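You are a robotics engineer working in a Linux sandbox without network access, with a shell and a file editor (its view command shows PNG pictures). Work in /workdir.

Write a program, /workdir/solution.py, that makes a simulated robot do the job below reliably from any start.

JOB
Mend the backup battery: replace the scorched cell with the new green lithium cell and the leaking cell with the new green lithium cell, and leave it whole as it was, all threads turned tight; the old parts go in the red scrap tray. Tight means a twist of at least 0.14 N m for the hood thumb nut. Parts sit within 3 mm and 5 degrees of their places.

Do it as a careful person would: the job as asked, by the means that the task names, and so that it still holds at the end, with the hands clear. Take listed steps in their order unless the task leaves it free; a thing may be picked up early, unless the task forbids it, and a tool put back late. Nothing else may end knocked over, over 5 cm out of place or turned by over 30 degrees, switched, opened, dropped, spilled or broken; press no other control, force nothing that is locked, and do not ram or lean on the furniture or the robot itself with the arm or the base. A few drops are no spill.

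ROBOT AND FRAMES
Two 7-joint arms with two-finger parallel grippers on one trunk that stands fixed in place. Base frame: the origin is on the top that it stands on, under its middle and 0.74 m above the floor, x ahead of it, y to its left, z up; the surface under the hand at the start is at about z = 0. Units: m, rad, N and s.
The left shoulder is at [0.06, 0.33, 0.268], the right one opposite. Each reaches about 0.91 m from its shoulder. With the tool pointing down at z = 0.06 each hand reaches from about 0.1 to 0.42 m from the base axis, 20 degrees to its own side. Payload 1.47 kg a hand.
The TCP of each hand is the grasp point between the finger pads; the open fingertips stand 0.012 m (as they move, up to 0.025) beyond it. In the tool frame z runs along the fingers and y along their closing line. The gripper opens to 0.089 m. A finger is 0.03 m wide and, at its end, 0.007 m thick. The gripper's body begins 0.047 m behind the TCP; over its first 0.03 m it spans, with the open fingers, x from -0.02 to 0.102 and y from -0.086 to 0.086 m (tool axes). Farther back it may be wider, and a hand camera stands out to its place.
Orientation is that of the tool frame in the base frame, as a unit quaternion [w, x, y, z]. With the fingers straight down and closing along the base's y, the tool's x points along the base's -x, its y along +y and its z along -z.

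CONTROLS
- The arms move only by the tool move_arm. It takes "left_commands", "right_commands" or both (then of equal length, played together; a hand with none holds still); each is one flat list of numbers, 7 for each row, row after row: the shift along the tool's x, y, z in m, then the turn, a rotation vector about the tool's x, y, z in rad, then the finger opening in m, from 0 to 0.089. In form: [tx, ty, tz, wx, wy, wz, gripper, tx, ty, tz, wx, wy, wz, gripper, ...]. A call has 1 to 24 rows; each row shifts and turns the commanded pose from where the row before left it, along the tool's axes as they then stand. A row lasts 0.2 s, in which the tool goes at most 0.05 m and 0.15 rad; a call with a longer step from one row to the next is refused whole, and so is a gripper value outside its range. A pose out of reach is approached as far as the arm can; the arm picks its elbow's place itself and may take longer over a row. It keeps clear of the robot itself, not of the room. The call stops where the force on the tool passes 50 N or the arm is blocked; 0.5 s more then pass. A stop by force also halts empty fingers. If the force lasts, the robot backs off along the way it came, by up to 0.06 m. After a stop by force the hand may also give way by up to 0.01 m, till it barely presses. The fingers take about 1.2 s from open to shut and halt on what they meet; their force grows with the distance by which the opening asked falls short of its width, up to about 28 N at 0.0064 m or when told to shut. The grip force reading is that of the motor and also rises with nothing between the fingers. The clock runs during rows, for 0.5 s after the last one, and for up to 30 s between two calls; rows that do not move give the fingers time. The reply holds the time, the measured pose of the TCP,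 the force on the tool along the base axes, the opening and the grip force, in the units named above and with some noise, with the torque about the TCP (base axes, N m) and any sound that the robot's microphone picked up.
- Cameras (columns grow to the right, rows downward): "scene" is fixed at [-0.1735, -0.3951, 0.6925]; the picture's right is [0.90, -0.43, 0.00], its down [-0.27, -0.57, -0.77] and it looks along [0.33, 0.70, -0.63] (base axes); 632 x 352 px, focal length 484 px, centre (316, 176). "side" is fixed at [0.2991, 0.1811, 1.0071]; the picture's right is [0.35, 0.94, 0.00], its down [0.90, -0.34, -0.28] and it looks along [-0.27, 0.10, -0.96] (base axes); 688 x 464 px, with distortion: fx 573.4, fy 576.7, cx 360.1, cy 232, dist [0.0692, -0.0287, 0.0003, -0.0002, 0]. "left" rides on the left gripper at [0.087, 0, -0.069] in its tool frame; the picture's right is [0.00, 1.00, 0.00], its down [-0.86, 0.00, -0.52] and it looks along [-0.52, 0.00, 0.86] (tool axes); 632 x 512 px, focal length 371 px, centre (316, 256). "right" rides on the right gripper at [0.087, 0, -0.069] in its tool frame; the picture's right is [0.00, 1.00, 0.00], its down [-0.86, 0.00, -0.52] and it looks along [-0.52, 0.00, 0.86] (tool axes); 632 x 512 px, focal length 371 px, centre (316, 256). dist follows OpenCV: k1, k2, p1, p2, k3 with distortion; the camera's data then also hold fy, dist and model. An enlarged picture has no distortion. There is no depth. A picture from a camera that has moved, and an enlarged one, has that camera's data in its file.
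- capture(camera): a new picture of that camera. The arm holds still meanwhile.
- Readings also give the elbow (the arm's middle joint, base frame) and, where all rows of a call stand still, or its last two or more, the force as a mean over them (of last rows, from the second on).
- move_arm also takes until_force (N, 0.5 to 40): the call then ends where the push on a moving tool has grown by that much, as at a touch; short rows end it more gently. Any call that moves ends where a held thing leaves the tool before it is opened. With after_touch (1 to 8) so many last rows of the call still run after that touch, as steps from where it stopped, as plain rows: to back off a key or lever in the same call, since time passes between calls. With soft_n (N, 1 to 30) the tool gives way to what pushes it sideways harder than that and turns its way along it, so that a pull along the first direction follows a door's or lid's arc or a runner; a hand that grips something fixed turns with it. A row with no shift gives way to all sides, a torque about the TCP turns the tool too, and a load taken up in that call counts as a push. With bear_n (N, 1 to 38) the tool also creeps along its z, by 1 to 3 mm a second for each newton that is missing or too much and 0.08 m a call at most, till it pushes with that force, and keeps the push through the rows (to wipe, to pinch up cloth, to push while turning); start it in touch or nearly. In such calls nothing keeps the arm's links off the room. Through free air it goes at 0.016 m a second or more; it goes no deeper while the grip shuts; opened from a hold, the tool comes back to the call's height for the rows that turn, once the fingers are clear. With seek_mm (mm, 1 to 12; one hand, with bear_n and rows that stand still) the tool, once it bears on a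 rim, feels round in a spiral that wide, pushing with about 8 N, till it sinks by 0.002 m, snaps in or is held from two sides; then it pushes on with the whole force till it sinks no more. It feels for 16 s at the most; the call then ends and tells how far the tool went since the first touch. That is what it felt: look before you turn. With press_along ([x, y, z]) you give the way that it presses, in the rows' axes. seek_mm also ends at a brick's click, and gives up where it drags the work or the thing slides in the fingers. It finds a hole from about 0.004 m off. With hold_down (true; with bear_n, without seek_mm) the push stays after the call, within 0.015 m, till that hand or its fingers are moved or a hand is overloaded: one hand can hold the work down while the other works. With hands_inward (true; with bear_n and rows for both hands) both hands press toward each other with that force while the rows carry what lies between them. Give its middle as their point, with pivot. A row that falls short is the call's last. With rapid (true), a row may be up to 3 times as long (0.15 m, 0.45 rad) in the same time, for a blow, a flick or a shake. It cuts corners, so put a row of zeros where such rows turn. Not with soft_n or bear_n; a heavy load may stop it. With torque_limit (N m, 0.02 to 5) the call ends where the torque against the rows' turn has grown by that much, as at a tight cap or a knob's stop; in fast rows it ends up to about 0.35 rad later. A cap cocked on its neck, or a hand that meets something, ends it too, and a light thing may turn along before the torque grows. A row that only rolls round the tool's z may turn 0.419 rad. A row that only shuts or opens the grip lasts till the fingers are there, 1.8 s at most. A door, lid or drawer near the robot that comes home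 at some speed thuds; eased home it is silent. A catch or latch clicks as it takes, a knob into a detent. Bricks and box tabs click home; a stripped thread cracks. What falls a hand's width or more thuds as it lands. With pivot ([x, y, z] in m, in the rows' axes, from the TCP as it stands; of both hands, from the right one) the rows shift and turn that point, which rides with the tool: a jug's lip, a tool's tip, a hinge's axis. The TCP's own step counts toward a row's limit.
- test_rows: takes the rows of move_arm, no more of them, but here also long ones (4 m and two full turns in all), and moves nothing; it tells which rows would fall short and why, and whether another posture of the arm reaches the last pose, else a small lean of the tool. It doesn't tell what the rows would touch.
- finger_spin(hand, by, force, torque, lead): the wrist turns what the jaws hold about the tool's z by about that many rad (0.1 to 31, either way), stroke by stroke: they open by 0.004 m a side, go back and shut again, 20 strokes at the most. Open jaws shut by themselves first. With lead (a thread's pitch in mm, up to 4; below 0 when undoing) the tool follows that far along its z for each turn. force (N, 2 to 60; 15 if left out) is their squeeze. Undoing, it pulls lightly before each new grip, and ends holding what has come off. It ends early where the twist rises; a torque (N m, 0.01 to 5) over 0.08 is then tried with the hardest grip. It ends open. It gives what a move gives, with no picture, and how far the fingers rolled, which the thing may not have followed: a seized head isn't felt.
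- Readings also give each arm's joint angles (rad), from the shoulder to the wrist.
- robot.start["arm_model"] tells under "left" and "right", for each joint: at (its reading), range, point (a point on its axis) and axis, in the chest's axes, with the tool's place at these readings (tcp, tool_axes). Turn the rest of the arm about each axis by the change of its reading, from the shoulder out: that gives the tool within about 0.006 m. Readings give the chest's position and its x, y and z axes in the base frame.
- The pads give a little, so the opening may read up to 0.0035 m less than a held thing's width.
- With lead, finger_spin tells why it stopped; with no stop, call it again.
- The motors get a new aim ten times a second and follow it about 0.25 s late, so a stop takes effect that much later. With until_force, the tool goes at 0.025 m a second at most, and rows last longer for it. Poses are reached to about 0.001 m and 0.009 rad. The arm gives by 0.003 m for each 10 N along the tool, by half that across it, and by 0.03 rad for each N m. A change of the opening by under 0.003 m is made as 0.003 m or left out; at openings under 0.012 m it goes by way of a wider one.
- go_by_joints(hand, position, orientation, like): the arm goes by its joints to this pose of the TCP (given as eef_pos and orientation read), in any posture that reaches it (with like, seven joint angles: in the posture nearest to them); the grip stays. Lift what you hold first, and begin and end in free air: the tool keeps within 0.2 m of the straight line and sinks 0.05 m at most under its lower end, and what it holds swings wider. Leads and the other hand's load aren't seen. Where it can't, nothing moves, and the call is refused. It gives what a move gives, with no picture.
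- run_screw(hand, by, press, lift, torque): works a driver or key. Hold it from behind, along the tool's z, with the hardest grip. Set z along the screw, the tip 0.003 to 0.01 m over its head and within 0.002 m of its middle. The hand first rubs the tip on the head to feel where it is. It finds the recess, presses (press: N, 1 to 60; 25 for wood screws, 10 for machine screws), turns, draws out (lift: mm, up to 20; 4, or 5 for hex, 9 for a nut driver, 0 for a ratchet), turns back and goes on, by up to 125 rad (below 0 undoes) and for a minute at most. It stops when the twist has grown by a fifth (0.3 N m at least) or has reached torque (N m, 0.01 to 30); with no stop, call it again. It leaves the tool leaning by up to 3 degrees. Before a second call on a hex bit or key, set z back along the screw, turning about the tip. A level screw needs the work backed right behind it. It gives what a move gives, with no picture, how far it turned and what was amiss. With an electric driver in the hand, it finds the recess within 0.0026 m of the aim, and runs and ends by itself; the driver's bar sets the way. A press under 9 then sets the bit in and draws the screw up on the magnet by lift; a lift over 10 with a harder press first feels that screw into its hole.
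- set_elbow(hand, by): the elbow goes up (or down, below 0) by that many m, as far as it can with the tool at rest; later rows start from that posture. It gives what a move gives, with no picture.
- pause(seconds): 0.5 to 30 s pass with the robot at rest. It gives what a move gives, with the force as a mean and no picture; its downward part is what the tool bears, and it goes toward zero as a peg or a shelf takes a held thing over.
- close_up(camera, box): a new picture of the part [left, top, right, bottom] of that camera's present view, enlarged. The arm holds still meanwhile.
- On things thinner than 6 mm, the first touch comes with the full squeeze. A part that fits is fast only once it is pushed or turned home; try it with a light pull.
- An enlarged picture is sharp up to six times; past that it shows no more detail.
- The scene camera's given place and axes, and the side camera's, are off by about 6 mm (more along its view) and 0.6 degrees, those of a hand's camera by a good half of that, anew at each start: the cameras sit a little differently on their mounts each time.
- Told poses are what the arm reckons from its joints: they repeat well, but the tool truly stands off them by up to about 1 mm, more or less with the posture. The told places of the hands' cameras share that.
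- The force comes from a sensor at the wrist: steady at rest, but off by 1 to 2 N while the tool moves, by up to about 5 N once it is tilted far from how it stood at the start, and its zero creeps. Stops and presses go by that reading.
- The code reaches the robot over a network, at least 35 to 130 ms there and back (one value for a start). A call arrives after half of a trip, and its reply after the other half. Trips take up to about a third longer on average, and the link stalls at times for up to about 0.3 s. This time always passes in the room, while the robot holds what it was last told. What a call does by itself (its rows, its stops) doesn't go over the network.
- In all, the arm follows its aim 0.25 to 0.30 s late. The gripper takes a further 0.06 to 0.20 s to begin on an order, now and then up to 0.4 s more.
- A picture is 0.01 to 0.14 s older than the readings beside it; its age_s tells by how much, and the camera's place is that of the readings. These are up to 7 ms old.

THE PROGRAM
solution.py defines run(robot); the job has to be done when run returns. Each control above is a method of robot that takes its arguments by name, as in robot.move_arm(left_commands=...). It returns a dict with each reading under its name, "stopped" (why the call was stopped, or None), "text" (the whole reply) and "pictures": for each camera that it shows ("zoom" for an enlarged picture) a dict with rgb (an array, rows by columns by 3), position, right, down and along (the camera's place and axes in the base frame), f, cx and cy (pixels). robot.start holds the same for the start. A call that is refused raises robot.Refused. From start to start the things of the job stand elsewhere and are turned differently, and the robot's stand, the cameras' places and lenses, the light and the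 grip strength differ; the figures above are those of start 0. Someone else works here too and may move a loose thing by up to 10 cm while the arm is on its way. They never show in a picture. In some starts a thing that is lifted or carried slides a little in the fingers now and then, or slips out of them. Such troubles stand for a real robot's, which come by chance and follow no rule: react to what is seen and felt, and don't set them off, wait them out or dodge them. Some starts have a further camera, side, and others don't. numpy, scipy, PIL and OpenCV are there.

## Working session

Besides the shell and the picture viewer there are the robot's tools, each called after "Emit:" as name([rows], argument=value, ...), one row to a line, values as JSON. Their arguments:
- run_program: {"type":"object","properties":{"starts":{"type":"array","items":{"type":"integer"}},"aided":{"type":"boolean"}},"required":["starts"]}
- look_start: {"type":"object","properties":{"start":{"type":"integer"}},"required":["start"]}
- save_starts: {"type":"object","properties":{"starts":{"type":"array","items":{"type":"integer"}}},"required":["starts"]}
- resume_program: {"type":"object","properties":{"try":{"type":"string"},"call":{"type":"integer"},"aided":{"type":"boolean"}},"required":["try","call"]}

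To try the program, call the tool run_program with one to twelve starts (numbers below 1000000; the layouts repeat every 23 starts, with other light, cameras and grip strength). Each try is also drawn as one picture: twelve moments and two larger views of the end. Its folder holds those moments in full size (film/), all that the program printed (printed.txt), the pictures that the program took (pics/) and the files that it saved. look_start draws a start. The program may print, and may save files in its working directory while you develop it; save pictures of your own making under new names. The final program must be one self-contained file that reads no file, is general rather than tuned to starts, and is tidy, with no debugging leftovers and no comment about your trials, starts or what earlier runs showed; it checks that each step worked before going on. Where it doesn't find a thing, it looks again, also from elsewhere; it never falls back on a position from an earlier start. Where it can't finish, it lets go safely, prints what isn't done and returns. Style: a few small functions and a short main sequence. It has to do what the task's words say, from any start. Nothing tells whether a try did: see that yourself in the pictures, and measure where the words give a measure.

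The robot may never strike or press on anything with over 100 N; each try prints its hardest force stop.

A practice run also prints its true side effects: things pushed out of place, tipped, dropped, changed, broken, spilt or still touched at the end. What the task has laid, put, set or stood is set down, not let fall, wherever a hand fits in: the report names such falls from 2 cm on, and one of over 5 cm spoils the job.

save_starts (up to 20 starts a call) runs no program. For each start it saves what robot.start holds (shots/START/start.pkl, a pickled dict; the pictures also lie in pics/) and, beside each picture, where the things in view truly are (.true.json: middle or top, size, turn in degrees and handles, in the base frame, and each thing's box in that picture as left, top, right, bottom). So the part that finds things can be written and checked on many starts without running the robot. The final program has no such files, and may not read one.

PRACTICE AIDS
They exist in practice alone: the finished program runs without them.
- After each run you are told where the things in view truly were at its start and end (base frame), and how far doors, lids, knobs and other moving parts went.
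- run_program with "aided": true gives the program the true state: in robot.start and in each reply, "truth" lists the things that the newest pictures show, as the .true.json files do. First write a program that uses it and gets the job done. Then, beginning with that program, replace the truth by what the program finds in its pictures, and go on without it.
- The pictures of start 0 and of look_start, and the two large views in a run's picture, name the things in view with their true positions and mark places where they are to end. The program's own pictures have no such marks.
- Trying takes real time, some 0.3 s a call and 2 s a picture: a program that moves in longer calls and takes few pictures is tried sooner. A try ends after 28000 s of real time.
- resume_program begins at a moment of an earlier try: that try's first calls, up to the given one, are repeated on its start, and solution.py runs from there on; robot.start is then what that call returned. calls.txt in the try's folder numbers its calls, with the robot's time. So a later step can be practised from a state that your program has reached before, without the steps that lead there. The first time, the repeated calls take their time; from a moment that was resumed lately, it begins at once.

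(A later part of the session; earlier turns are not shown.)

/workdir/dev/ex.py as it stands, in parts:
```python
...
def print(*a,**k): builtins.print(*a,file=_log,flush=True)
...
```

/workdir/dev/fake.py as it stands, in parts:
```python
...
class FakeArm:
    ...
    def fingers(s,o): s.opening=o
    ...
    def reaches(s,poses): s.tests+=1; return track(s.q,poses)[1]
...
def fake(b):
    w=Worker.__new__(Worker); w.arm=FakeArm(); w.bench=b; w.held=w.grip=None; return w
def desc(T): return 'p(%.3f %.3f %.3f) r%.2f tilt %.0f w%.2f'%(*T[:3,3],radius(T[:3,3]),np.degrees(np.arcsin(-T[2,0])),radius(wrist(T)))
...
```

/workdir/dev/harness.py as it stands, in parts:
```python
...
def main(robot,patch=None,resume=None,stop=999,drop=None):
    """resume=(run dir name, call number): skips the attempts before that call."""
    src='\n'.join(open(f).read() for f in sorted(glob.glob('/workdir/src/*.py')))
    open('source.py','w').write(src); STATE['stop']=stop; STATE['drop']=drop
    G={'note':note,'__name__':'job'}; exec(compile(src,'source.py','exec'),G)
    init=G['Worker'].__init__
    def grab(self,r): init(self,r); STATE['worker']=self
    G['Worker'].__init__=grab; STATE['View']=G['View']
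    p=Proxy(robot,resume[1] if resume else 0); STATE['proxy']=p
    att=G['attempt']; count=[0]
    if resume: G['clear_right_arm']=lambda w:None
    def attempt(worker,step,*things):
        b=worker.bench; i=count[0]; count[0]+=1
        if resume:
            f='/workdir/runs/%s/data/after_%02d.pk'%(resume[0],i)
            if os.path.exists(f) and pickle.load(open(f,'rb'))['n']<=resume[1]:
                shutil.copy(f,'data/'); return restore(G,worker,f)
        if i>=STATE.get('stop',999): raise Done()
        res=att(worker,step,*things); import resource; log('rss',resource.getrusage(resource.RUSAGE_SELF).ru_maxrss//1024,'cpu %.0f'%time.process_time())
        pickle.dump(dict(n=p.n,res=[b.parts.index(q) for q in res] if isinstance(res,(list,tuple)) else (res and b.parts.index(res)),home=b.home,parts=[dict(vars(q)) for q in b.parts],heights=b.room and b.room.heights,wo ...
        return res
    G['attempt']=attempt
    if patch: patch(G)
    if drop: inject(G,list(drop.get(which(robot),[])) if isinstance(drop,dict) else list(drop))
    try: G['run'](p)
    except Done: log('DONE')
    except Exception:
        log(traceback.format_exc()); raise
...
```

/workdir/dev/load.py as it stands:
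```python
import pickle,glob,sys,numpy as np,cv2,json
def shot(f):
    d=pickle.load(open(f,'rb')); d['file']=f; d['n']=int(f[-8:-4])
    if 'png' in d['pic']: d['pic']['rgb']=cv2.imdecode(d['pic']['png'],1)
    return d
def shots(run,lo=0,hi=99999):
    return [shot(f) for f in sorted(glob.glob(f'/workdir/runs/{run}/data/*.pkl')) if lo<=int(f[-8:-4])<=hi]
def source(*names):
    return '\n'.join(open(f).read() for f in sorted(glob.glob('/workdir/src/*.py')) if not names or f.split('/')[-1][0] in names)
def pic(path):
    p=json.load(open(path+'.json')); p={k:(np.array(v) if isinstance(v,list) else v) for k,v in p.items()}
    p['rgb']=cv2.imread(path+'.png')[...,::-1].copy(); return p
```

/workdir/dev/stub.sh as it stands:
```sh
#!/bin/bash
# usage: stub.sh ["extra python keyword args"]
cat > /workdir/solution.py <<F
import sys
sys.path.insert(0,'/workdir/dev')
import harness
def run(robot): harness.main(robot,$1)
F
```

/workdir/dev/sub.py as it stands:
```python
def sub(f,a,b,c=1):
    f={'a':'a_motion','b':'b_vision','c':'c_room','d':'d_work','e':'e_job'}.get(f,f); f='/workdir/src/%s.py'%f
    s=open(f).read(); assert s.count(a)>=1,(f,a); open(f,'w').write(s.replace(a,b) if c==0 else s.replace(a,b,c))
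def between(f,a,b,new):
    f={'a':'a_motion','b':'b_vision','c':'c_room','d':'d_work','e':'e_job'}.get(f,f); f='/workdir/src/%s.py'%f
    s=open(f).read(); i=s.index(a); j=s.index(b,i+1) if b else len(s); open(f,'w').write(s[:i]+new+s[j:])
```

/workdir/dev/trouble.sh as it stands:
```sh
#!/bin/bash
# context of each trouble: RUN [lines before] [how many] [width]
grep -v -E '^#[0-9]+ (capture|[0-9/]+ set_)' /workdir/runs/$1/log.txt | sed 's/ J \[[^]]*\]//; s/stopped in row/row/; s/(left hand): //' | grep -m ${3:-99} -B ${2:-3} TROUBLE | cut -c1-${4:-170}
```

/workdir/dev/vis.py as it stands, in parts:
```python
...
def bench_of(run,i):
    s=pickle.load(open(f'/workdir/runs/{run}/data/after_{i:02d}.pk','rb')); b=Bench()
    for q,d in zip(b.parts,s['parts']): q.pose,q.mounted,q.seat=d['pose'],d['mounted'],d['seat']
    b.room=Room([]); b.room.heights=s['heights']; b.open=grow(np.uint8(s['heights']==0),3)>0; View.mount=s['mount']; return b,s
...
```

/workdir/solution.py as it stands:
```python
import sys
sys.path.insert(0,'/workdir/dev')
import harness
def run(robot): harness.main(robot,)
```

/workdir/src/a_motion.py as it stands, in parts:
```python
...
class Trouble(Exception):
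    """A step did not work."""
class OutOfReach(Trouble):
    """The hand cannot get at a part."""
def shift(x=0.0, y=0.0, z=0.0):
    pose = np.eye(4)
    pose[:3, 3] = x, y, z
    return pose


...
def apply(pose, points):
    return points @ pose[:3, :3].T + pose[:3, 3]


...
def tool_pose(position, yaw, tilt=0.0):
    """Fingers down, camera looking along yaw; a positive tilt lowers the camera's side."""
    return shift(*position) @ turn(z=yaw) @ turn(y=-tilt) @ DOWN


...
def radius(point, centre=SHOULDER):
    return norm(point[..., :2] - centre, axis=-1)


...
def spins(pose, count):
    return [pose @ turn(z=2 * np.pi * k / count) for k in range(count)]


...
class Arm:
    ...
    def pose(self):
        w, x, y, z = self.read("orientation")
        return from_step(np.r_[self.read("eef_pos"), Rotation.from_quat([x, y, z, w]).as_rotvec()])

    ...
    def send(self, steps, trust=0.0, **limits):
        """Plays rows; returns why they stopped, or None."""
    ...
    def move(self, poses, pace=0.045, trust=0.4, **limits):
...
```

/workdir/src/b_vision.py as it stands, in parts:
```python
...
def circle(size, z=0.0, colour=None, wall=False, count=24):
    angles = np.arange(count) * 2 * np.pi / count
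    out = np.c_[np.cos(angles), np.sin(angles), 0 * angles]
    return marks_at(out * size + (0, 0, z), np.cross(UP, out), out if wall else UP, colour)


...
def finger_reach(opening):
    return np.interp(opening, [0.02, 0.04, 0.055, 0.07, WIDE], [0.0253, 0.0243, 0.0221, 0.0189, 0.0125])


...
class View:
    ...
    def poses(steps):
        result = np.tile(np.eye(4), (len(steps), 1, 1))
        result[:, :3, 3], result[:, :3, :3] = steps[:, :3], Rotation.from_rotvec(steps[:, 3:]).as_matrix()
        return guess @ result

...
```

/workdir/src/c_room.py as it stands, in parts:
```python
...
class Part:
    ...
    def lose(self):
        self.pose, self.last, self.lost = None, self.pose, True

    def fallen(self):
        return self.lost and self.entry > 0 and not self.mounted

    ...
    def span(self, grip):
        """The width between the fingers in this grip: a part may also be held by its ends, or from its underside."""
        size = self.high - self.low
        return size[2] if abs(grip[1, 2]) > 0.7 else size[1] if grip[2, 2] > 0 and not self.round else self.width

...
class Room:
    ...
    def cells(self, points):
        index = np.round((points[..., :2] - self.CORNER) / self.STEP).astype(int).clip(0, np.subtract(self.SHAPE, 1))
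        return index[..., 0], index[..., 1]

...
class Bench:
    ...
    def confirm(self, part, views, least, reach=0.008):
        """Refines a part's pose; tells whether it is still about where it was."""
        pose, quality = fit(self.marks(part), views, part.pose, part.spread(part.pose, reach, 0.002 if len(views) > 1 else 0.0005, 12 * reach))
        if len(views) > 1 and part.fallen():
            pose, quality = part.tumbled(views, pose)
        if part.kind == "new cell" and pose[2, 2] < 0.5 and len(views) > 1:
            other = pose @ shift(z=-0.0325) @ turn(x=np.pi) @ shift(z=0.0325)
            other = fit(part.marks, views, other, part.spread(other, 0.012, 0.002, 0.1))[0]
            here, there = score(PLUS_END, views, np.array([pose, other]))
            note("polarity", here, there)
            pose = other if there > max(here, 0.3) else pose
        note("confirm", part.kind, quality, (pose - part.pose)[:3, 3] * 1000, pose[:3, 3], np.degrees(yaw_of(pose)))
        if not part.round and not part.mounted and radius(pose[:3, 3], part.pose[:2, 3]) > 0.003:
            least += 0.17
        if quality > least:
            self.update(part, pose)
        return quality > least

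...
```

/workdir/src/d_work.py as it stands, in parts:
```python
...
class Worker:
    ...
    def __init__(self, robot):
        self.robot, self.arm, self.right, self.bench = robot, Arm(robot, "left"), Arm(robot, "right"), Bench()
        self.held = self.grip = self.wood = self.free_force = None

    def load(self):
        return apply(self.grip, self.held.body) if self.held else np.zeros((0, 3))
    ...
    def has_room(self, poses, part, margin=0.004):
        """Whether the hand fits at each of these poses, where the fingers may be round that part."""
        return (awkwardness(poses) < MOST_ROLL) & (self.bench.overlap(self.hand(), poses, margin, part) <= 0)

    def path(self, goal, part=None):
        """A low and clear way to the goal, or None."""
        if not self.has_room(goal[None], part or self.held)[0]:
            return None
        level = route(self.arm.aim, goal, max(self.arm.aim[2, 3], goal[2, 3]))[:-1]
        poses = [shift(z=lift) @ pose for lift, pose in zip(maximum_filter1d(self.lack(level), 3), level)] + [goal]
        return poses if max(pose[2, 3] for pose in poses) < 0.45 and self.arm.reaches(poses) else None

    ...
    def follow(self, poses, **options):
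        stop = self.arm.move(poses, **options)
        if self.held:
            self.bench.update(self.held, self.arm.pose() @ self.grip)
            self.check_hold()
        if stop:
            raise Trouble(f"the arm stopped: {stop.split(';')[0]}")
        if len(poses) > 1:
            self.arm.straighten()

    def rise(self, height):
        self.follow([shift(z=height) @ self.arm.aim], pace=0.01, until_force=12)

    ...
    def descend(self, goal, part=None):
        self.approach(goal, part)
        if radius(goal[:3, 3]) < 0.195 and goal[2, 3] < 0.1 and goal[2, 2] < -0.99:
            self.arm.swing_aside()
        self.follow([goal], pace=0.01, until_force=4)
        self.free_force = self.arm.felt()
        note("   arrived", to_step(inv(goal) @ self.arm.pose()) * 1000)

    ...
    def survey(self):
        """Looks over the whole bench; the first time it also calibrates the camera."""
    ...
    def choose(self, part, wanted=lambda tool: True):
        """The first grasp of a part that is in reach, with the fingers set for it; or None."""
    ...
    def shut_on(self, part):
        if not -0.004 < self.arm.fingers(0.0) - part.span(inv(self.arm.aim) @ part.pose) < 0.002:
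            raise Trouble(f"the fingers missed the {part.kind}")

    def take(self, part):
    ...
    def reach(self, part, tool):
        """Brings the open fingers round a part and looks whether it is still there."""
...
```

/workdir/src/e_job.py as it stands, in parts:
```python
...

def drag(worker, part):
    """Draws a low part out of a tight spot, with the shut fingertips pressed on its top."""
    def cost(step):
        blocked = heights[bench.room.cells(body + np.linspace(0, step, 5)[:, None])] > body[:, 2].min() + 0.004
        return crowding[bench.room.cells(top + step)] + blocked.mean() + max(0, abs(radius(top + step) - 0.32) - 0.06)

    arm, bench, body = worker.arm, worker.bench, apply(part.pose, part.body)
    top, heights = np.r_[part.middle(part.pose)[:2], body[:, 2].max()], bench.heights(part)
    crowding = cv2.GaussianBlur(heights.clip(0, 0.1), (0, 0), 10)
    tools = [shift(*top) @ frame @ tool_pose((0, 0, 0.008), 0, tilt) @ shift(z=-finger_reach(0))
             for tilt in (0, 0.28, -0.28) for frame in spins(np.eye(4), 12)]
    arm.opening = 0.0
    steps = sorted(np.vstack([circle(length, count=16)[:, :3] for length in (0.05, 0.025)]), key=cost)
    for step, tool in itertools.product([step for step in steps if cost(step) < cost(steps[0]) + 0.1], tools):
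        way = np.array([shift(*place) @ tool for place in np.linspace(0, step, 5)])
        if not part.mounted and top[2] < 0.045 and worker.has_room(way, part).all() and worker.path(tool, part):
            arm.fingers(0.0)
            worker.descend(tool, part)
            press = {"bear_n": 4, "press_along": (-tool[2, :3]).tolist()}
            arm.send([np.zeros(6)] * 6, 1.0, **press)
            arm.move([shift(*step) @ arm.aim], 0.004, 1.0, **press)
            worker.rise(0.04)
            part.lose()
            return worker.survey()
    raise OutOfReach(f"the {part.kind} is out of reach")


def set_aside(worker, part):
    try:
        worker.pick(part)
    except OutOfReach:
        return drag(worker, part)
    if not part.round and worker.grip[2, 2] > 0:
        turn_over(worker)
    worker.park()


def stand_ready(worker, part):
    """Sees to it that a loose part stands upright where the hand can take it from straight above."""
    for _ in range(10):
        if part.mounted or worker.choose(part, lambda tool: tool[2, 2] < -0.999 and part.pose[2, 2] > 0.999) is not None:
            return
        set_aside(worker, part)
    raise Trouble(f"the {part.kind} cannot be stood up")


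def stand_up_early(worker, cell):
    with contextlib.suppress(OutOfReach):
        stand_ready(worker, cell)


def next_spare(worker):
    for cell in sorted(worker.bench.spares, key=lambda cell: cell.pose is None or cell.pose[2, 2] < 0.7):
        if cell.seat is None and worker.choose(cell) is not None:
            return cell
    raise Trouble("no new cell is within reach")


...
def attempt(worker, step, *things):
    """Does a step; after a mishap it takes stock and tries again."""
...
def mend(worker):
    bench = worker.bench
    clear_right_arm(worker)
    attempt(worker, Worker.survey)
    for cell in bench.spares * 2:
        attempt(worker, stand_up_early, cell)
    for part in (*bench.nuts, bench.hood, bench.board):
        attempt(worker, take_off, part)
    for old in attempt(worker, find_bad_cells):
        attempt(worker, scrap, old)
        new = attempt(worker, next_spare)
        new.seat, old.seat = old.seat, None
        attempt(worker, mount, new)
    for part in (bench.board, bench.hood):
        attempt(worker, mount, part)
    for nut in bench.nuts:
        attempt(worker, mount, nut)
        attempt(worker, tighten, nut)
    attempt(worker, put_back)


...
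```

```bash
cd /workdir && PYTHONPATH=dev python3 - <<'E'
from sub import *
between('e','def drag(worker, part):','def set_aside','''def ways_out(bench, part):
    """Level steps that would bring a part to a roomier place, the most promising first."""
    def cost(step):
        blocked = heights[bench.room.cells(body + np.linspace(0, step, 5)[:, None])] > body[:, 2].min() + 0.004
        return crowding[bench.room.cells(middle + step)] + blocked.mean() + max(0, abs(radius(middle + step) - 0.32) - 0.06)

    body, middle, heights = apply(part.pose, part.body), part.middle(part.pose), bench.heights(part)
    crowding = cv2.GaussianBlur(heights.clip(0, 0.1), (0, 0), 10)
    steps = np.vstack([circle(length, count=16)[:, :3] for length in (0.05, 0.025)])
    costs = np.array([cost(step) for step in steps]) + rng.uniform(0, 0.02, len(steps))
    return [steps[i] for i in np.argsort(costs) if costs[i] < costs.min() + 0.15]


def nudge(worker, part):
    """Gets a low part out of a tight spot with the shut fingertips: rolls it under them, or else pushes it."""
    arm, middle, body = worker.arm, part.middle(part.pose), apply(part.pose, part.body)
    hands = [frame @ tool_pose((0, 0, 0), 0, tilt) @ shift(z=-finger_reach(0)) for tilt in (0, 0.28, -0.28) for frame in spins(np.eye(4), 12)]
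    arm.opening = 0.0
    for step, hand in itertools.product(ways_out(worker.bench, part) * bool(body[:, 2].max() < 0.045), hands):
        ahead = step / norm(step)
        rolls = part.round and abs(part.pose[2, 2]) < 0.3 and abs(part.pose[:3, 2] @ ahead) < 0.7
        behind = ahead * (((body - middle) @ ahead).min() - 0.02)
        tool = shift(*middle + ((0, 0, 0.008 + part.width / 2) if rolls else behind)) @ hand
        way = np.array([shift(*place) @ tool for place in np.linspace(0, step if rolls else step + 0.012 * ahead, 5)])
        path = worker.has_room(way, part, 0.002).all() and worker.path(tool, part)
        if path and arm.reaches(path + [shift(z=-0.012 * rolls) @ tool, way[-1]]):
            arm.fingers(0.0)
            worker.descend(tool, part)
            press = {"bear_n": 4, "press_along": (-tool[2, :3]).tolist()} if rolls else {"until_force": 6}
            arm.send([np.zeros(6)] * 6 * int(rolls), 1.0, **press)
            arm.move([way[-1] @ inv(tool) @ arm.aim], 0.004, 1.0, **press)
            worker.rise(0.04)
            part.lose()
            return worker.survey()
    raise OutOfReach(f"the {part.kind} is out of reach")


''')
sub('e','return drag(worker, part)','return nudge(worker, part)')
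between('e','def stand_up_early','def next_spare','''def stand_up_spares(worker):
    """Prepares the new cells while the bench is still empty, as far as they are in reach."""
    for cell in sorted(worker.bench.spares, key=lambda cell: worker.choose(cell) is None) * 2:
        with contextlib.suppress(OutOfReach):
            stand_ready(worker, cell)


''')
sub('e','''    for cell in bench.spares * 2:
        attempt(worker, stand_up_early, cell)
''','''    attempt(worker, stand_up_spares)
''')
sub('e','''    raise Trouble(f"the {part.kind} cannot be stood up")''','''    raise OutOfReach(f"the {part.kind} cannot be stood up")''')
sub('d','''        self.held = self.grip = self.wood = self.free_force = None
''','''        self.held = self.grip = self.wood = self.free_force = None
        self.beyond_reach = []
''')
sub('d','''        if not self.has_room(goal[None], part or self.held)[0]:
            return None''','''        if not self.has_room(goal[None], part or self.held)[0] or any(abs(goal - pose).max() < 0.02 for pose in self.beyond_reach):
            return None''')
sub('d','''        if stop:
            raise Trouble(f"the arm stopped''','''        if stop == "out of reach":
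            self.beyond_reach.append(poses[-1])
        if stop:
            raise Trouble(f"the arm stopped''')
sub('d','''        if not -0.004 < self.arm.fingers(0.0) - part.span(inv(self.arm.aim) @ part.pose) < 0.002:
''','''        if not -0.004 < self.arm.fingers(0.0) - part.span(inv(self.arm.aim) @ part.pose) < 0.002:
            part.lost = True
''')
sub('c','''        if len(views) > 1 and part.fallen():
''','''        part.lost |= bool(0.3 < quality < 0.5 and part.entry and not part.cell and not part.mounted)
        if len(views) > 1 and part.fallen():
''')
E
sed -i 's/w.held=w.grip=None; return w/w.held=w.grip=None; w.beyond_reach=[]; return w/' dev/fake.py
grep -n "mounted" src/e_job.py
```

```text
171:        if part.mounted or worker.choose(part, lambda tool: tool[2, 2] < -0.999 and part.pose[2, 2] > 0.999) is not None:
192:    if part.kind == "nut" and part.mounted:
203:    if part.mounted:
274:    if all(nut.mounted for nut in bench.nuts) and cramped(battery.pose, 0):
```

```bash
cd /workdir && sed -i "s/STATE\['stop'\]=stop;/STATE['stop']=stop.get(which(robot),999) if isinstance(stop,dict) else stop;/" dev/harness.py && dev/stub.sh "stop={26:6,35:6,36:6,47:6,109:2,53:2,122:2,108:6},drop={26:[('nut','beside',(0.046,0.11,0)),('hood','flip',0)],35:[('nut','drop',(-1.9,0.16,0,0)),('board','flip',0)],36:[('hood','beside',(0.066,0.11,0))],47:[('hood','drop',(0.4,0.12,0,0))]}"; cd dev; cat > /tmp/t5.py <<'E'
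import sys; sys.path.insert(0,'/workdir/dev')
from fake import *
import vis
b,s=bench_of('036_start109',0); w=fake(b); c=b.spares[0]
w.descend=lambda t,p:print('descend',desc(t)); w.arm.send=lambda *a,**k:print(len(a[0]),k); w.arm.move=lambda p,*a,**k:print('move',(p[0]@inv(w.arm.aim))[:3,3]); w.rise=lambda h:0; w.survey=lambda:0
p=c.pose
for k in range(3):
    c.pose=p; t=time.time(); nudge(w,c); print(time.time()-t,w.arm.tests)
E
python3 /tmp/t5.py
```

```text
descend p(0.136 0.222 0.034) r0.13 tilt 16 w0.18
0 {'until_force': 6}
move [3.70000000e-02 5.55111512e-17 5.55111512e-17]
1.7976198196411133 10
descend p(0.136 0.222 0.034) r0.13 tilt 16 w0.18
0 {'until_force': 6}
move [3.70000000e-02 5.55111512e-17 5.55111512e-17]
2.9902358055114746 20
descend p(0.136 0.222 0.034) r0.13 tilt 16 w0.18
0 {'until_force': 6}
move [3.70000000e-02 5.55111512e-17 5.55111512e-17]
2.038240671157837 30
```

Emit:
run_program(starts=[26,35,36,47,109,53,122,108], aided=true)

```text
start 26: the program ran to its end; ended at 783 s after 511 calls; force stops 0; side effects: none; picture: runs/037_start26/film.png
truly, at the start (base frame, m): backup battery base middle [0.317, 0.258, 0.054], turned -94.0 degrees; green lithium cell middle [0.321, 0.303, 0.043], turned -94.0 degrees; green lithium cell middle [0.186, 0.469, 0.039], turned -100.0 degrees; green lithium cell middle [0.316, 0.243, 0.043], turned -94.0 degrees; green lithium cell middle [0.234, 0.374, 0.033], turned -132.0 degrees; red contact board middle [0.317, 0.258, 0.083], turned -94.0 degrees; grey battery hood middle [0.317, 0.258, 0.082], turned -94.0 degrees; hood thumb nut middle [0.323, 0.332, 0.1], turned -94.0 degrees; hood thumb nut middle [0.312, 0.184, 0.1], turned -94.0 degrees; scorched cell middle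 [0.319, 0.273, 0.043], turned -94.0 degrees; leaking cell middle [0.314, 0.213, 0.043], turned -94.0 degrees; red scrap tray top [0.247, 0.013, 0.004], turned 128.0 degrees; blue cloth middle [0.43, 0.525, 0.022], its own corners [[0.35, 0.564, 0.009], [0.375, 0.535, 0.001], [0.477, 0.426, 0.001], [0.423, 0.607, 0.006]], 21% lying open; battery leaflet middle [0.48, 0.21, 0.133], turned -89.0 degrees; red scrap tray middle [0.247, 0.013, 0.014], turned -52.0 degrees; new cell holder middle [0.181, 0.445, 0.01], turned -100.0 degrees
truly, at the end (base frame, m): backup battery base middle [0.318, 0.259, 0.054], turned -94.0 degrees; green lithium cell middle [0.321, 0.304, 0.043], turned -94.0 degrees; green lithium cell middle [0.186, 0.469, 0.039], turned -100.0 degrees; green lithium cell middle [0.317, 0.244, 0.043], turned -94.0 degrees; green lithium cell middle [0.234, 0.374, 0.033], turned -132.0 degrees; red contact board middle [0.318, 0.259, 0.083], turned -94.0 degrees; grey battery hood middle [0.318, 0.259, 0.083], turned -94.0 degrees; hood thumb nut middle [0.277, 0.336, 0.007], turned 102.0 degrees; hood thumb nut middle [0.313, 0.185, 0.1], turned -94.0 degrees; scorched cell middle [0.319, 0.274, 0.043], turned -94.0 degrees; leaking cell middle [0.315, 0.214, 0.043], turned -94.0 degrees; red scrap tray top [0.247, 0.013, 0.004], turned 128.0 degrees; folded teal t-shirt middle [0.293, -0.411, 0.031], turned -89.0 degrees; relay box middle [0.228, -0.198, 0.013], turned -90.0 degrees; folded teal t-shirt middle [0.301, -0.406, 0.01], turned -91.0 degrees; red scrap tray middle [0.247, 0.013, 0.014], turned -52.0 degrees
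take off nut: the nut has left the fingers
take off nut: the nut is out of reach
take off nut: the nut is out of reach
take off nut: the nut is out of reach
take off nut: the nut is out of reach
take off nut: the nut is out of reach
take off nut: the nut is out of reach
take off nut: the nut is out of reach
Not done: 'take off nut' and the steps after it.

start 35: the program ran to its end; ended at 1316 s after 850 calls; force stops 0; side effects: none; picture: runs/037_start35/film.png
truly, at the start (base frame, m): backup battery base middle [0.272, 0.179, 0.054], turned -110.0 degrees; green lithium cell middle [0.287, 0.221, 0.043], turned -110.0 degrees; green lithium cell middle [0.158, 0.46, 0.039], turned 12.0 degrees; green lithium cell middle [0.266, 0.165, 0.043], turned -110.0 degrees; green lithium cell middle [0.237, 0.467, 0.033], turned -37.0 degrees; red contact board middle [0.272, 0.179, 0.083], turned -110.0 degrees; grey battery hood middle [0.272, 0.179, 0.082], turned -110.0 degrees; hood thumb nut middle [0.297, 0.248, 0.1], turned -110.0 degrees; hood thumb nut middle [0.246, 0.11, 0.1], turned -110.0 degrees; scorched cell middle [0.277, 0.193, 0.043], turned -110.0 degrees; leaking cell middle [0.256, 0.137, 0.043], turned -110.0 degrees; red scrap tray top [0.224, -0.002, 0.004], turned 82.0 degrees; battery leaflet middle [0.51, 0.18, 0.133], turned -90.0 degrees; teal t-shirt middle [0.479, -0.183, 0.035], its own corners (two of the hem, then the upper outer ends) [[0.56, -0.188, 0.002], [0.484, -0.206, 0.001], [0.463, -0.085, 0.001], [0.54, -0.256, 0.003]], the middle of its top edge [0.387, -0.131, 0.002], 17% lying open; blue cloth middle [0.431, 0.525, 0.022], its own corners [[0.35, 0.564, 0.009], [0.375, 0.534, 0.001], [0.477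, 0.426, 0.001], [0.423, 0.607, 0.006]], 21% lying open; red scrap tray middle [0.224, -0.002, 0.014], turned -98.0 degrees
truly, at the end (base frame, m): backup battery base middle [0.271, 0.179, 0.054], turned -110.0 degrees; green lithium cell middle [0.287, 0.221, 0.043], turned -110.0 degrees; green lithium cell middle [0.158, 0.46, 0.039], turned 12.0 degrees; green lithium cell middle [0.266, 0.165, 0.043], turned -110.0 degrees; green lithium cell middle [0.237, 0.467, 0.033], turned -37.0 degrees; red contact board middle [0.271, 0.179, 0.083], turned -110.0 degrees; grey battery hood middle [0.271, 0.179, 0.083], turned -110.0 degrees; hood thumb nut middle [0.297, 0.248, 0.1], turned -110.0 degrees; hood thumb nut middle [0.38, -0.102, 0.01], turned -92.0 degrees; scorched cell middle [0.277, 0.193, 0.043], turned -110.0 degrees; leaking cell middle [0.256, 0.137, 0.043], turned -110.0 degrees; red scrap tray top [0.224, -0.002, 0.004], turned 82.0 degrees; folded teal t-shirt middle [0.293, -0.411, 0.031], turned -89.0 degrees; relay box middle [0.228, -0.198, 0.013], turned -90.0 degrees; folded teal t-shirt middle [0.301, -0.406, 0.01], turned -91.0 degrees; red scrap tray middle [0.224, -0.002, 0.014], turned -98.0 degrees
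take off nut: the nut has left the fingers
take off nut: the nut is out of reach
take off nut: the nut is out of reach
take off nut: the nut is out of reach
take off nut: the nut is out of reach
take off nut: the nut is out of reach
take off nut: the nut is out of reach
take off nut: there is no room to turn the nut
take off nut: there is no room to turn the nut
take off nut: there is no room to turn the nut
take off nut: there is no room to turn the nut
take off nut: there is no room to turn the nut
take off nut: there is no room to turn the nut
take off nut: there is no room to turn the nut
take off nut: there is no room to turn the nut
Not done: 'take off nut' and the steps after it.

start 36: the program ran to its end; ended at 5328 s after 2918 calls; force stops 0; side effects: none; picture: runs/037_start36/film.png
truly, at the start (base frame, m): backup battery base middle [0.272, 0.181, 0.054], turned -53.0 degrees; green lithium cell middle [0.245, 0.217, 0.043], turned -53.0 degrees; green lithium cell middle [0.224, 0.42, 0.033], turned 68.0 degrees; green lithium cell middle [0.281, 0.169, 0.043], turned -53.0 degrees; green lithium cell middle [0.145, 0.495, 0.033], turned 104.0 degrees; red contact board middle [0.272, 0.181, 0.083], turned -53.0 degrees; grey battery hood middle [0.272, 0.181, 0.082], turned -53.0 degrees; hood thumb nut middle [0.227, 0.24, 0.1], turned -53.0 degrees; hood thumb nut middle [0.316, 0.121, 0.1], turned -53.0 degrees; scorched cell middle [0.263, 0.193, 0.043], turned -53.0 degrees; leaking cell middle [0.299, 0.145, 0.043], turned -53.0 degrees; red scrap tray top [0.189, -0.031, 0.004], turned 68.0 degrees; blue cloth middle [0.43, 0.525, 0.022], its own corners [[0.35, 0.565, 0.009], [0.375, 0.535, 0.001], [0.477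, 0.426, 0.001], [0.423, 0.607, 0.006]], 21% lying open; battery leaflet middle [0.491, 0.188, 0.133], turned -92.0 degrees; new cell holder middle [0.156, 0.394, 0.01], turned -100.0 degrees; six pole terminal middle [0.188, 0.302, 0.011], turned -92.0 degrees
truly, at the end (base frame, m): backup battery base middle [0.271, 0.181, 0.054], turned -53.0 degrees; green lithium cell middle [0.244, 0.217, 0.043], turned -53.0 degrees; green lithium cell middle [0.224, 0.42, 0.033], turned 68.0 degrees; green lithium cell middle [0.28, 0.169, 0.043], turned -53.0 degrees; green lithium cell middle [0.145, 0.495, 0.033], turned 104.0 degrees; red contact board middle [0.296, 0.388, 0.008], turned 37.0 degrees; grey battery hood middle [0.204, 0.092, 0.012], turned -56.0 degrees; hood thumb nut middle [0.296, 0.292, 0.007], turned -163.0 degrees; hood thumb nut middle [0.302, 0.04, 0.007], turned -176.0 degrees; scorched cell middle [0.262, 0.193, 0.043], turned -53.0 degrees; leaking cell middle [0.298, 0.145, 0.043], turned -53.0 degrees; six pole terminal middle [0.188, 0.302, 0.011], turned -92.0 degrees; new cell holder middle [0.156, 0.394, 0.01], turned -100.0 degrees; blue cloth middle [0.43, 0.525, 0.022], its own corners [[0.35, 0.565, 0.009], [0.375, 0.535, 0.001], [0.477, 0.426, 0.001], [0.423, 0.607, 0.006]], 21% lying open; battery leaflet middle [0.491, 0.188, 0.133], turned -92.0 degrees; folded teal t-shirt middle [0.293, -0.411, 0.031], turned -89.0 degrees
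take off hood: the hood has left the fingers
take off hood: the arm stopped: stopped in row 7 (left hand): the force on the tool changed by as much as was asked
take off hood: the hood cannot be stood up
take off hood: the hood cannot be stood up
take off hood: the hood cannot be stood up

start 47: the program ran to its end; ended at 680 s after 605 calls; force stops 0; side effects: none; picture: runs/037_start47/film.png
truly, at the start (base frame, m): backup battery base middle [0.28, 0.077, 0.054], turned -66.0 degrees; green lithium cell middle [0.261, 0.118, 0.043], turned -66.0 degrees; green lithium cell middle [0.235, 0.388, 0.033], turned -23.0 degrees; green lithium cell middle [0.286, 0.064, 0.043], turned -66.0 degrees; green lithium cell middle [0.182, 0.297, 0.039], turned -64.0 degrees; red contact board middle [0.28, 0.077, 0.083], turned -66.0 degrees; grey battery hood middle [0.28, 0.077, 0.082], turned -66.0 degrees; hood thumb nut middle [0.249, 0.145, 0.1], turned -66.0 degrees; hood thumb nut middle [0.31, 0.01, 0.1], turned -66.0 degrees; scorched cell middle [0.274, 0.091, 0.043], turned -66.0 degrees; leaking cell middle [0.298, 0.036, 0.043], turned -66.0 degrees; red scrap tray top [0.264, -0.127, 0.004], turned 97.0 degrees; battery leaflet middle [0.493, 0.104, 0.133], turned -89.0 degrees; blue cloth middle [0.431, 0.425, 0.022], its own corners [[0.35, 0.464, 0.009], [0.375, 0.434, 0.001], [0.477, 0.326, 0.001], [0.423, 0.507, 0.006]], 21% lying open; teal t-shirt middle [0.479, -0.283, 0.035], its own corners (two of the hem, then the upper outer ends) [[0.56, -0.288, 0.002], [0.484, -0.306, 0.001], [0.463, -0.185, 0.001], [0.54, -0.356, 0.003]], the middle of its top edge [0.387, -0.231, 0.002], 17% lying open; new cell holder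 middle [0.171, 0.319, 0.01], turned -64.0 degrees
truly, at the end (base frame, m): backup battery base middle [0.28, 0.077, 0.054], turned -66.0 degrees; green lithium cell middle [0.262, 0.118, 0.043], turned -66.0 degrees; green lithium cell middle [0.235, 0.388, 0.033], turned -23.0 degrees; green lithium cell middle [0.286, 0.063, 0.043], turned -66.0 degrees; green lithium cell middle [0.285, 0.256, 0.033], turned -86.0 degrees; red contact board middle [0.333, 0.197, 0.008], turned -89.0 degrees; grey battery hood middle [0.117, -0.069, 0.012], turned -92.0 degrees; hood thumb nut middle [0.152, 0.1, 0.007], turned 91.0 degrees; hood thumb nut middle [0.2, -0.019, 0.007], turned 128.0 degrees; scorched cell middle [0.274, 0.091, 0.043], turned -66.0 degrees; leaking cell middle [0.299, 0.036, 0.043], turned -66.0 degrees; red scrap tray top [0.264, -0.127, 0.004], turned 97.0 degrees; six pole terminal middle [0.188, 0.202, 0.011], turned -92.0 degrees; battery leaflet middle [0.493, 0.104, 0.133], turned -89.0 degrees; new cell holder middle [0.171, 0.319, 0.01], turned -64.0 degrees; blue cloth middle [0.431, 0.425, 0.022], its own corners [[0.35, 0.464, 0.009], [0.375, 0.434, 0.001], [0.477, 0.326, 0.001], [0.423, 0.507, 0.006]], 21% lying open
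take off hood: the hood has left the fingers

start 109: the program ran to its end; ended at 818 s after 491 calls; force stops 0; side effects: pb terminal six was pushed out of place; picture: runs/037_start109/film.png
truly, at the start (base frame, m): backup battery base middle [0.288, 0.159, 0.054], turned -91.0 degrees; green lithium cell middle [0.289, 0.204, 0.043], turned -91.0 degrees; green lithium cell middle [0.192, 0.228, 0.009], turned 118.0 degrees; green lithium cell middle [0.288, 0.144, 0.043], turned -91.0 degrees; green lithium cell middle [0.241, 0.288, 0.009], turned 16.0 degrees; red contact board middle [0.288, 0.159, 0.083], turned -91.0 degrees; grey battery hood middle [0.288, 0.159, 0.082], turned -91.0 degrees; hood thumb nut middle [0.289, 0.233, 0.1], turned -91.0 degrees; hood thumb nut middle [0.287, 0.085, 0.1], turned -91.0 degrees; scorched cell middle [0.288, 0.174, 0.043], turned -91.0 degrees; leaking cell middle [0.287, 0.114, 0.043], turned -91.0 degrees; red scrap tray top [0.135, -0.041, 0.004], turned -176.0 degrees; battery leaflet middle [0.438, 0.059, 0.133], turned -90.0 degrees; blue cloth middle [0.43, 0.425, 0.022], its own corners [[0.35, 0.465, 0.009], [0.375, 0.435, 0.001], [0.477, 0.326, 0.001], [0.423, 0.507, 0.006]], 21% lying open; teal t-shirt middle [0.479, -0.283, 0.035], its own corners (two of the hem, then the upper outer ends) [[0.56, -0.287, 0.002], [0.484, -0.306, 0.001], [0.463, -0.184, 0.001], [0.54, -0.356, 0.003]], the middle of its top edge [0.387, -0.23, 0.002], 17% lying open; new cell holder middle [0.209, 0.365, 0.01], turned -74.0 degrees
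truly, at the end (base frame, m): backup battery base middle [0.288, 0.159, 0.054], turned -91.0 degrees; green lithium cell middle [0.289, 0.204, 0.043], turned -91.0 degrees; green lithium cell middle [0.245, 0.246, 0.009], turned 141.0 degrees; green lithium cell middle [0.288, 0.144, 0.043], turned -91.0 degrees; green lithium cell middle [0.309, 0.04, 0.033], turned -165.0 degrees; red contact board middle [0.288, 0.159, 0.083], turned -91.0 degrees; grey battery hood middle [0.288, 0.159, 0.082], turned -91.0 degrees; hood thumb nut middle [0.29, 0.233, 0.1], turned -91.0 degrees; hood thumb nut middle [0.287, 0.085, 0.1], turned -91.0 degrees; scorched cell middle [0.289, 0.174, 0.043], turned -91.0 degrees; leaking cell middle [0.287, 0.114, 0.043], turned -91.0 degrees; red scrap tray top [0.135, -0.041, 0.004], turned -176.0 degrees; folded teal t-shirt middle [0.293, -0.511, 0.031], turned -89.0 degrees; battery leaflet middle [0.438, 0.059, 0.133], turned -90.0 degrees; folded teal t-shirt middle [0.302, -0.506, 0.01], turned -91.0 degrees; red scrap tray middle [0.135, -0.041, 0.014], turned 4.0 degrees
stand up spares: the arm stopped: stopped in row 2 (left hand): the held thing left the tool

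start 53: the program ran to its end; ended at 227 s after 137 calls; force stops 0; side effects: none; picture: runs/037_start53/film.png
truly, at the start (base frame, m): backup battery base middle [0.313, 0.306, 0.054], turned -95.0 degrees; green lithium cell middle [0.317, 0.351, 0.043], turned -95.0 degrees; green lithium cell middle [0.259, 0.429, 0.009], turned 127.0 degrees; green lithium cell middle [0.312, 0.291, 0.043], turned -95.0 degrees; green lithium cell middle [0.139, 0.492, 0.033], turned 23.0 degrees; red contact board middle [0.313, 0.306, 0.083], turned -95.0 degrees; grey battery hood middle [0.313, 0.306, 0.082], turned -95.0 degrees; hood thumb nut middle [0.319, 0.379, 0.1], turned -95.0 degrees; hood thumb nut middle [0.307, 0.232, 0.1], turned -95.0 degrees; scorched cell middle [0.314, 0.321, 0.043], turned -95.0 degrees; leaking cell middle [0.309, 0.261, 0.043], turned -95.0 degrees; red scrap tray top [0.247, 0.032, 0.004], turned -19.0 degrees; battery leaflet middle [0.5, 0.192, 0.133], turned -94.0 degrees; teal t-shirt middle [0.479, -0.183, 0.035], its own corners (two of the hem, then the upper outer ends) [[0.56, -0.188, 0.002], [0.484, -0.206, 0.001], [0.463, -0.085, 0.001], [0.54, -0.256, 0.003]], the middle of its top edge [0.387, -0.131, 0.002], 17% lying open; blue cloth middle [0.431, 0.525, 0.022], its own corners [[0.35, 0.564, 0.009], [0.375, 0.534, 0.001], [0.477, 0.426, 0.001], [0.423, 0.607, 0.006]], 21% lying open; red scrap tray middle [0.247, 0.032, 0.014], turned 161.0 degrees
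truly, at the end (base frame, m): backup battery base middle [0.313, 0.306, 0.054], turned -95.0 degrees; green lithium cell middle [0.102, 0.592, 0.033], turned -9.0 degrees; green lithium cell middle [0.312, 0.291, 0.043], turned -95.0 degrees; green lithium cell middle [0.139, 0.492, 0.033], turned 23.0 degrees; grey battery hood middle [0.313, 0.306, 0.082], turned -95.0 degrees; hood thumb nut middle [0.319, 0.379, 0.1], turned -95.0 degrees; hood thumb nut middle [0.307, 0.232, 0.1], turned -95.0 degrees; scorched cell middle [0.314, 0.321, 0.043], turned -95.0 degrees; leaking cell middle [0.309, 0.261, 0.043], turned -95.0 degrees; red scrap tray top [0.247, 0.032, 0.004], turned -19.0 degrees; new cell holder middle [0.2, 0.421, 0.01], turned -90.0 degrees; six pole terminal middle [0.188, 0.302, 0.011], turned -92.0 degrees; blue cloth middle [0.431, 0.525, 0.022], its own corners [[0.35, 0.564, 0.009], [0.375, 0.534, 0.001], [0.477, 0.426, 0.001], [0.423, 0.607, 0.006]], 21% lying open; folded teal t-shirt middle [0.293, -0.411, 0.031], turned -89.0 degrees; folded teal t-shirt middle [0.301, -0.406, 0.01], turned -91.0 degrees; white key switch middle [0.149, 0.969, 0.017], turned -90.0 degrees

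start 122: the program ran to its end; ended at 300 s after 183 calls; force stops 0; side effects: none; picture: runs/037_start122/film.png
truly, at the start (base frame, m): backup battery base middle [0.313, 0.306, 0.054], turned -95.0 degrees; green lithium cell middle [0.316, 0.351, 0.043], turned -95.0 degrees; green lithium cell middle [0.259, 0.429, 0.009], turned 127.0 degrees; green lithium cell middle [0.312, 0.291, 0.043], turned -95.0 degrees; green lithium cell middle [0.139, 0.492, 0.033], turned 23.0 degrees; red contact board middle [0.313, 0.306, 0.083], turned -95.0 degrees; grey battery hood middle [0.313, 0.306, 0.082], turned -95.0 degrees; hood thumb nut middle [0.319, 0.38, 0.1], turned -95.0 degrees; hood thumb nut middle [0.307, 0.232, 0.1], turned -95.0 degrees; scorched cell middle [0.314, 0.321, 0.043], turned -95.0 degrees; leaking cell middle [0.309, 0.261, 0.043], turned -95.0 degrees; red scrap tray top [0.247, 0.032, 0.004], turned -19.0 degrees; battery leaflet middle [0.5, 0.192, 0.133], turned -94.0 degrees; blue cloth middle [0.43, 0.525, 0.022], its own corners [[0.35, 0.565, 0.009], [0.375, 0.535, 0.001], [0.477, 0.426, 0.001], [0.423, 0.607, 0.006]], 21% lying open; red scrap tray middle [0.247, 0.032, 0.014], turned 161.0 degrees; teal t-shirt middle [0.479, -0.183, 0.035], its own corners (two of the hem, then the upper outer ends) [[0.56, -0.187, 0.002], [0.484, -0.206, 0.001], [0.463, -0.084, 0.001], [0.54, -0.256, 0.003]], the middle of its top edge [0.387, -0.13, 0.002], 17% lying open
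truly, at the end (base frame, m): backup battery base middle [0.313, 0.306, 0.054], turned -95.0 degrees; green lithium cell middle [0.316, 0.351, 0.043], turned -95.0 degrees; green lithium cell middle [0.249, 0.567, 0.033], turned -98.0 degrees; green lithium cell middle [0.312, 0.291, 0.043], turned -95.0 degrees; green lithium cell middle [0.139, 0.492, 0.033], turned 23.0 degrees; grey battery hood middle [0.313, 0.306, 0.082], turned -95.0 degrees; hood thumb nut middle [0.319, 0.38, 0.1], turned -95.0 degrees; hood thumb nut middle [0.307, 0.232, 0.1], turned -95.0 degrees; scorched cell middle [0.314, 0.321, 0.043], turned -95.0 degrees; leaking cell middle [0.309, 0.261, 0.043], turned -95.0 degrees; red scrap tray top [0.247, 0.032, 0.004], turned -19.0 degrees; new cell holder middle [0.198, 0.42, 0.01], turned -92.0 degrees; blue cloth middle [0.43, 0.525, 0.022], its own corners [[0.35, 0.565, 0.009], [0.375, 0.535, 0.001], [0.477, 0.426, 0.001], [0.423, 0.607, 0.006]], 21% lying open; six pole terminal middle [0.188, 0.302, 0.011], turned -92.0 degrees; folded teal t-shirt middle [0.293, -0.411, 0.031], turned -89.0 degrees; folded teal t-shirt middle [0.301, -0.406, 0.01], turned -91.0 degrees

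start 108: the program ran to its end; ended at 629 s after 474 calls; force stops 0; side effects: none; picture: runs/037_start108/film.png
truly, at the start (base frame, m): backup battery base middle [0.301, 0.161, 0.054], turned -86.0 degrees; green lithium cell middle [0.298, 0.206, 0.043], turned -86.0 degrees; green lithium cell middle [0.171, 0.361, 0.039], turned -110.0 degrees; green lithium cell middle [0.302, 0.146, 0.043], turned -86.0 degrees; green lithium cell middle [0.243, 0.435, 0.009], turned 116.0 degrees; red contact board middle [0.301, 0.161, 0.083], turned -86.0 degrees; grey battery hood middle [0.301, 0.161, 0.082], turned -86.0 degrees; hood thumb nut middle [0.296, 0.235, 0.1], turned -86.0 degrees; hood thumb nut middle [0.305, 0.087, 0.1], turned -86.0 degrees; scorched cell middle [0.3, 0.176, 0.043], turned -86.0 degrees; leaking cell middle [0.304, 0.116, 0.043], turned -86.0 degrees; red scrap tray top [0.161, 0.002, 0.004], turned 7.0 degrees; battery leaflet middle [0.521, 0.102, 0.133], turned -89.0 degrees; blue cloth middle [0.43, 0.475, 0.022], its own corners [[0.35, 0.515, 0.009], [0.375, 0.485, 0.001], [0.477, 0.376, 0.001], [0.423, 0.557, 0.006]], 21% lying open; teal t-shirt middle [0.479, -0.233, 0.035], its own corners (two of the hem, then the upper outer ends) [[0.56, -0.237, 0.002], [0.484, -0.256, 0.001], [0.463, -0.134, 0.001], [0.54, -0.306, 0.003]], the middle of its top edge [0.387, -0.18, 0.002], 17% lying open; new cell holder middle [0.181, 0.402, 0.01], turned -64.0 degrees
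truly, at the end (base frame, m): backup battery base middle [0.301, 0.161, 0.054], turned -86.0 degrees; green lithium cell middle [0.298, 0.206, 0.043], turned -86.0 degrees; green lithium cell middle [0.297, 0.352, 0.033], turned -102.0 degrees; green lithium cell middle [0.302, 0.146, 0.043], turned -86.0 degrees; green lithium cell middle [0.239, 0.494, 0.033], turned -57.0 degrees; red contact board middle [0.356, 0.027, 0.008], turned -109.0 degrees; grey battery hood middle [0.14, 0.135, 0.012], turned 4.0 degrees; hood thumb nut middle [0.357, 0.316, 0.007], turned 135.0 degrees; hood thumb nut middle [0.284, 0.003, 0.007], turned 59.0 degrees; scorched cell middle [0.3, 0.176, 0.043], turned -86.0 degrees; leaking cell middle [0.304, 0.116, 0.043], turned -86.0 degrees; red scrap tray top [0.161, 0.002, 0.004], turned 7.0 degrees; battery leaflet middle [0.521, 0.102, 0.133], turned -89.0 degrees; red scrap tray middle [0.161, 0.002, 0.014], turned -173.0 degrees; six pole terminal middle [0.188, 0.252, 0.011], turned -92.0 degrees; teal t-shirt middle [0.479, -0.233, 0.035], its own corners (two of the hem, then the upper outer ends) [[0.56, -0.237, 0.002], [0.484, -0.256, 0.001], [0.463, -0.134, 0.001], [0.54, -0.306, 0.003]], the middle of its top edge [0.387, -0.18, 0.002], 17% lying open
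```

```bash
cd /workdir; awk '/stand up spares 0/{f=1} f' runs/037_start109/log.txt | grep -E "=====|TROUBLE|confirm new|lower|bear|until_force': 6|between|SLID|^find" | sed 's/ J \[[^]]*\]//' | cut -c1-130 | head -60; dev/trouble.sh 037_start109 6 4 170 | tail -7
```

```text
===== stand up spares 0 @56
confirm new cell 0.679 [-0.14 1.00 0.80] [0.2500 0.2583 0.0094] -73.946
   between 0.636
   lower True -0.715
confirm new cell 0.675 [0.96 -1.34 -0.49] [0.2934 0.4036 0.0087] -74.363
confirm new cell 0.658 [-0.36 0.88 -0.44] [0.2931 0.4045 0.0083] -74.701
   between 0.612
   lower True -1.996
confirm new cell 0.404 [1.23 0.65 -0.45] [0.3092 0.0410 0.0645] 60.299
TROUBLE the arm stopped: stopped in row 2 (left hand): the held thing left the tool 
===== stand up spares 1 @143
confirm new cell 0.490 [0.06 -0.71 0.32] [0.1638 0.2120 0.0096] -150.720
confirm new cell 0.375 [-0.59 -0.99 0.45] [0.3087 0.0401 0.0650] 60.299
#203 308/439 move l 10 {'until_force': 6} p [0.1753, 0.2163, 0.0334] F [-0.1, -0.3, 0.2] Tz 0.0 w 0.0 
confirm new cell 0.385 [0.1519 0.2212 0.3046] [0.3088 0.0403 0.0653] 60.299
find new cell 0.399 (189 211 9 up0.0: 0.40) (242 249 9 up0.0: 0.35) (192 171 12 up0.0: 0.31) (201 218 12 up0.0: 0.23) (217 232 12 
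confirm new cell 0.432 [-0.1128 -0.1236 -0.0154] [0.1892 0.2108 0.0093] -144.011
#251 386/499 move l 6 {'bear_n': 4} p [0.2158, 0.2299, 0.0448] F [0.1, 0.2, 0.5] Tz 0.0 w 0.0 
#252 388/500 move l 7 {'bear_n': 4} p [0.2257, 0.2063, 0.0406] F [0.3, 0.2, 0.2] Tz 0.0 w 0.0 
confirm new cell 0.389 [-0.0882 -0.2390 -0.3598] [0.3087 0.0400 0.0649] 60.299
find new cell 0.375 (191 202 9 up0.0: 0.38) (245 241 9 up0.0: 0.33) (193 168 12 up0.0: 0.28) (222 226 12 up0.0: 0.27) (205 231 9 u
confirm new cell 0.416 [0.0117 -0.0126 0.0564] [0.1910 0.2024 0.0093] -144.467
#296 465/554 move l 6 {'bear_n': 4} p [0.2177, 0.221, 0.0441] F [0.0, 0.4, 0.1] Tz -0.01 w 0.0 
#297 467/555 move l 7 {'bear_n': 4} p [0.2057, 0.2254, 0.0422] F [-0.4, -0.3, 1.1] Tz 0.0 w 0.0 STOP stopped in row 6 (left hand):
confirm new cell 0.379 [-0.0077 0.1638 0.0784] [0.3087 0.0402 0.0650] 60.299
find new cell 0.424 (183 205 9 up0.0: 0.42) (237 243 8 up0.0: 0.35) (191 169 12 up0.0: 0.21) (219 217 20 up0.0: 0.20) (213 171 8 u
confirm new cell 0.454 [0.0011 0.0319 0.0436] [0.1828 0.2053 0.0094] -144.451
#348 563/685 move l 6 {'bear_n': 4} p [0.2101, 0.2241, 0.046] F [0.1, 0.2, 0.2] Tz -0.01 w 0.0  stops so far: 1
#349 566/687 move l 7 {'bear_n': 4} p [0.2113, 0.2476, 0.0424] F [1.1, -0.8, 4.8] Tz 0.0 w 0.0  left hand out of reach, approached
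confirm new cell 0.394 [-0.0053 -0.0246 0.1263] [0.3087 0.0402 0.0651] 60.299
find new cell 0.450 (238 257 8 up0.0: 0.39) (184 218 9 up0.0: 0.45) (189 221 9 up0.0: 0.34) (218 206 16 up0.0: 0.16) (183 221 9 up
confirm new cell 0.451 [-0.0296 0.0084 -0.0322] [0.1843 0.2180 0.0089] -143.415
#399 654/762 move l 10 {'until_force': 6} p [0.1917, 0.2254, 0.0336] F [0.1, 0.0, 0.5] Tz 0.0 w 0.0  stops so far: 1
confirm new cell 0.380 [-0.0820 0.0611 -0.0378] [0.3086 0.0402 0.0651] 60.299
find new cell 0.429 (206 219 9 up0.0: 0.43) (254 263 9 up0.0: 0.38) (206 219 9 up0.0: 0.43) (258 265 16 up0.0: 0.31) (191 169 13 u
confirm new cell 0.429 [0.0411 0.0008 0.0620] [0.2057 0.2192 0.0092] -137.195
#448 738/834 move l 10 {'until_force': 6} p [0.2117, 0.2294, 0.034] F [0.3, -0.3, 0.3] Tz 0.01 w 0.0  stops so far: 1
confirm new cell 0.384 [0.1396 -0.0423 0.0308] [0.3088 0.0402 0.0651] 60.299
find new cell 0.419 (225 221 9 up0.0: 0.42) (267 271 9 up0.0: 0.37) (222 218 10 up0.0: 0.33) (273 280 22 up0.0: 0.25) (267 271 9 u
confirm new cell 0.419 [-0.1910 0.2706 0.3043] [0.2250 0.2211 0.0095] -129.464
#128 221/389 move l 4 {'until_force': 12} p [0.2971, 0.0213, 0.0847] F [1.7, -0.2, -0.9] Tz 0.18 w 0.0348 
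confirm new cell 0.404 [1.23 0.65 -0.45] [0.3092 0.0410 0.0645] 60.299
#131 223/390 move l 1  p [0.2973, 0.0213, 0.0847] F [1.7, -0.4, -0.8] Tz 0.2 w 0.0348 
   (7 tests failed; last: left hand would fall short: row 10, 11 (row 10: joint 4, 7 at its end (1 is at the shoulder); short by 0.012 m and 0.105 rad; another posture of
#141 226/394 move l 1  p [0.2972, 0.0212, 0.0849] F [1.8, -0.5, -0.9] Tz 0.23 w 0.0 
#143 227/395 move l 24  p [0.2969, 0.0211, 0.1457] F [1.7, -0.1, -0.6] Tz 0.2 w 0.0 STOP row 2 the held thing left the tool; the comman
TROUBLE the arm stopped: row 2 the held thing left the tool 
```

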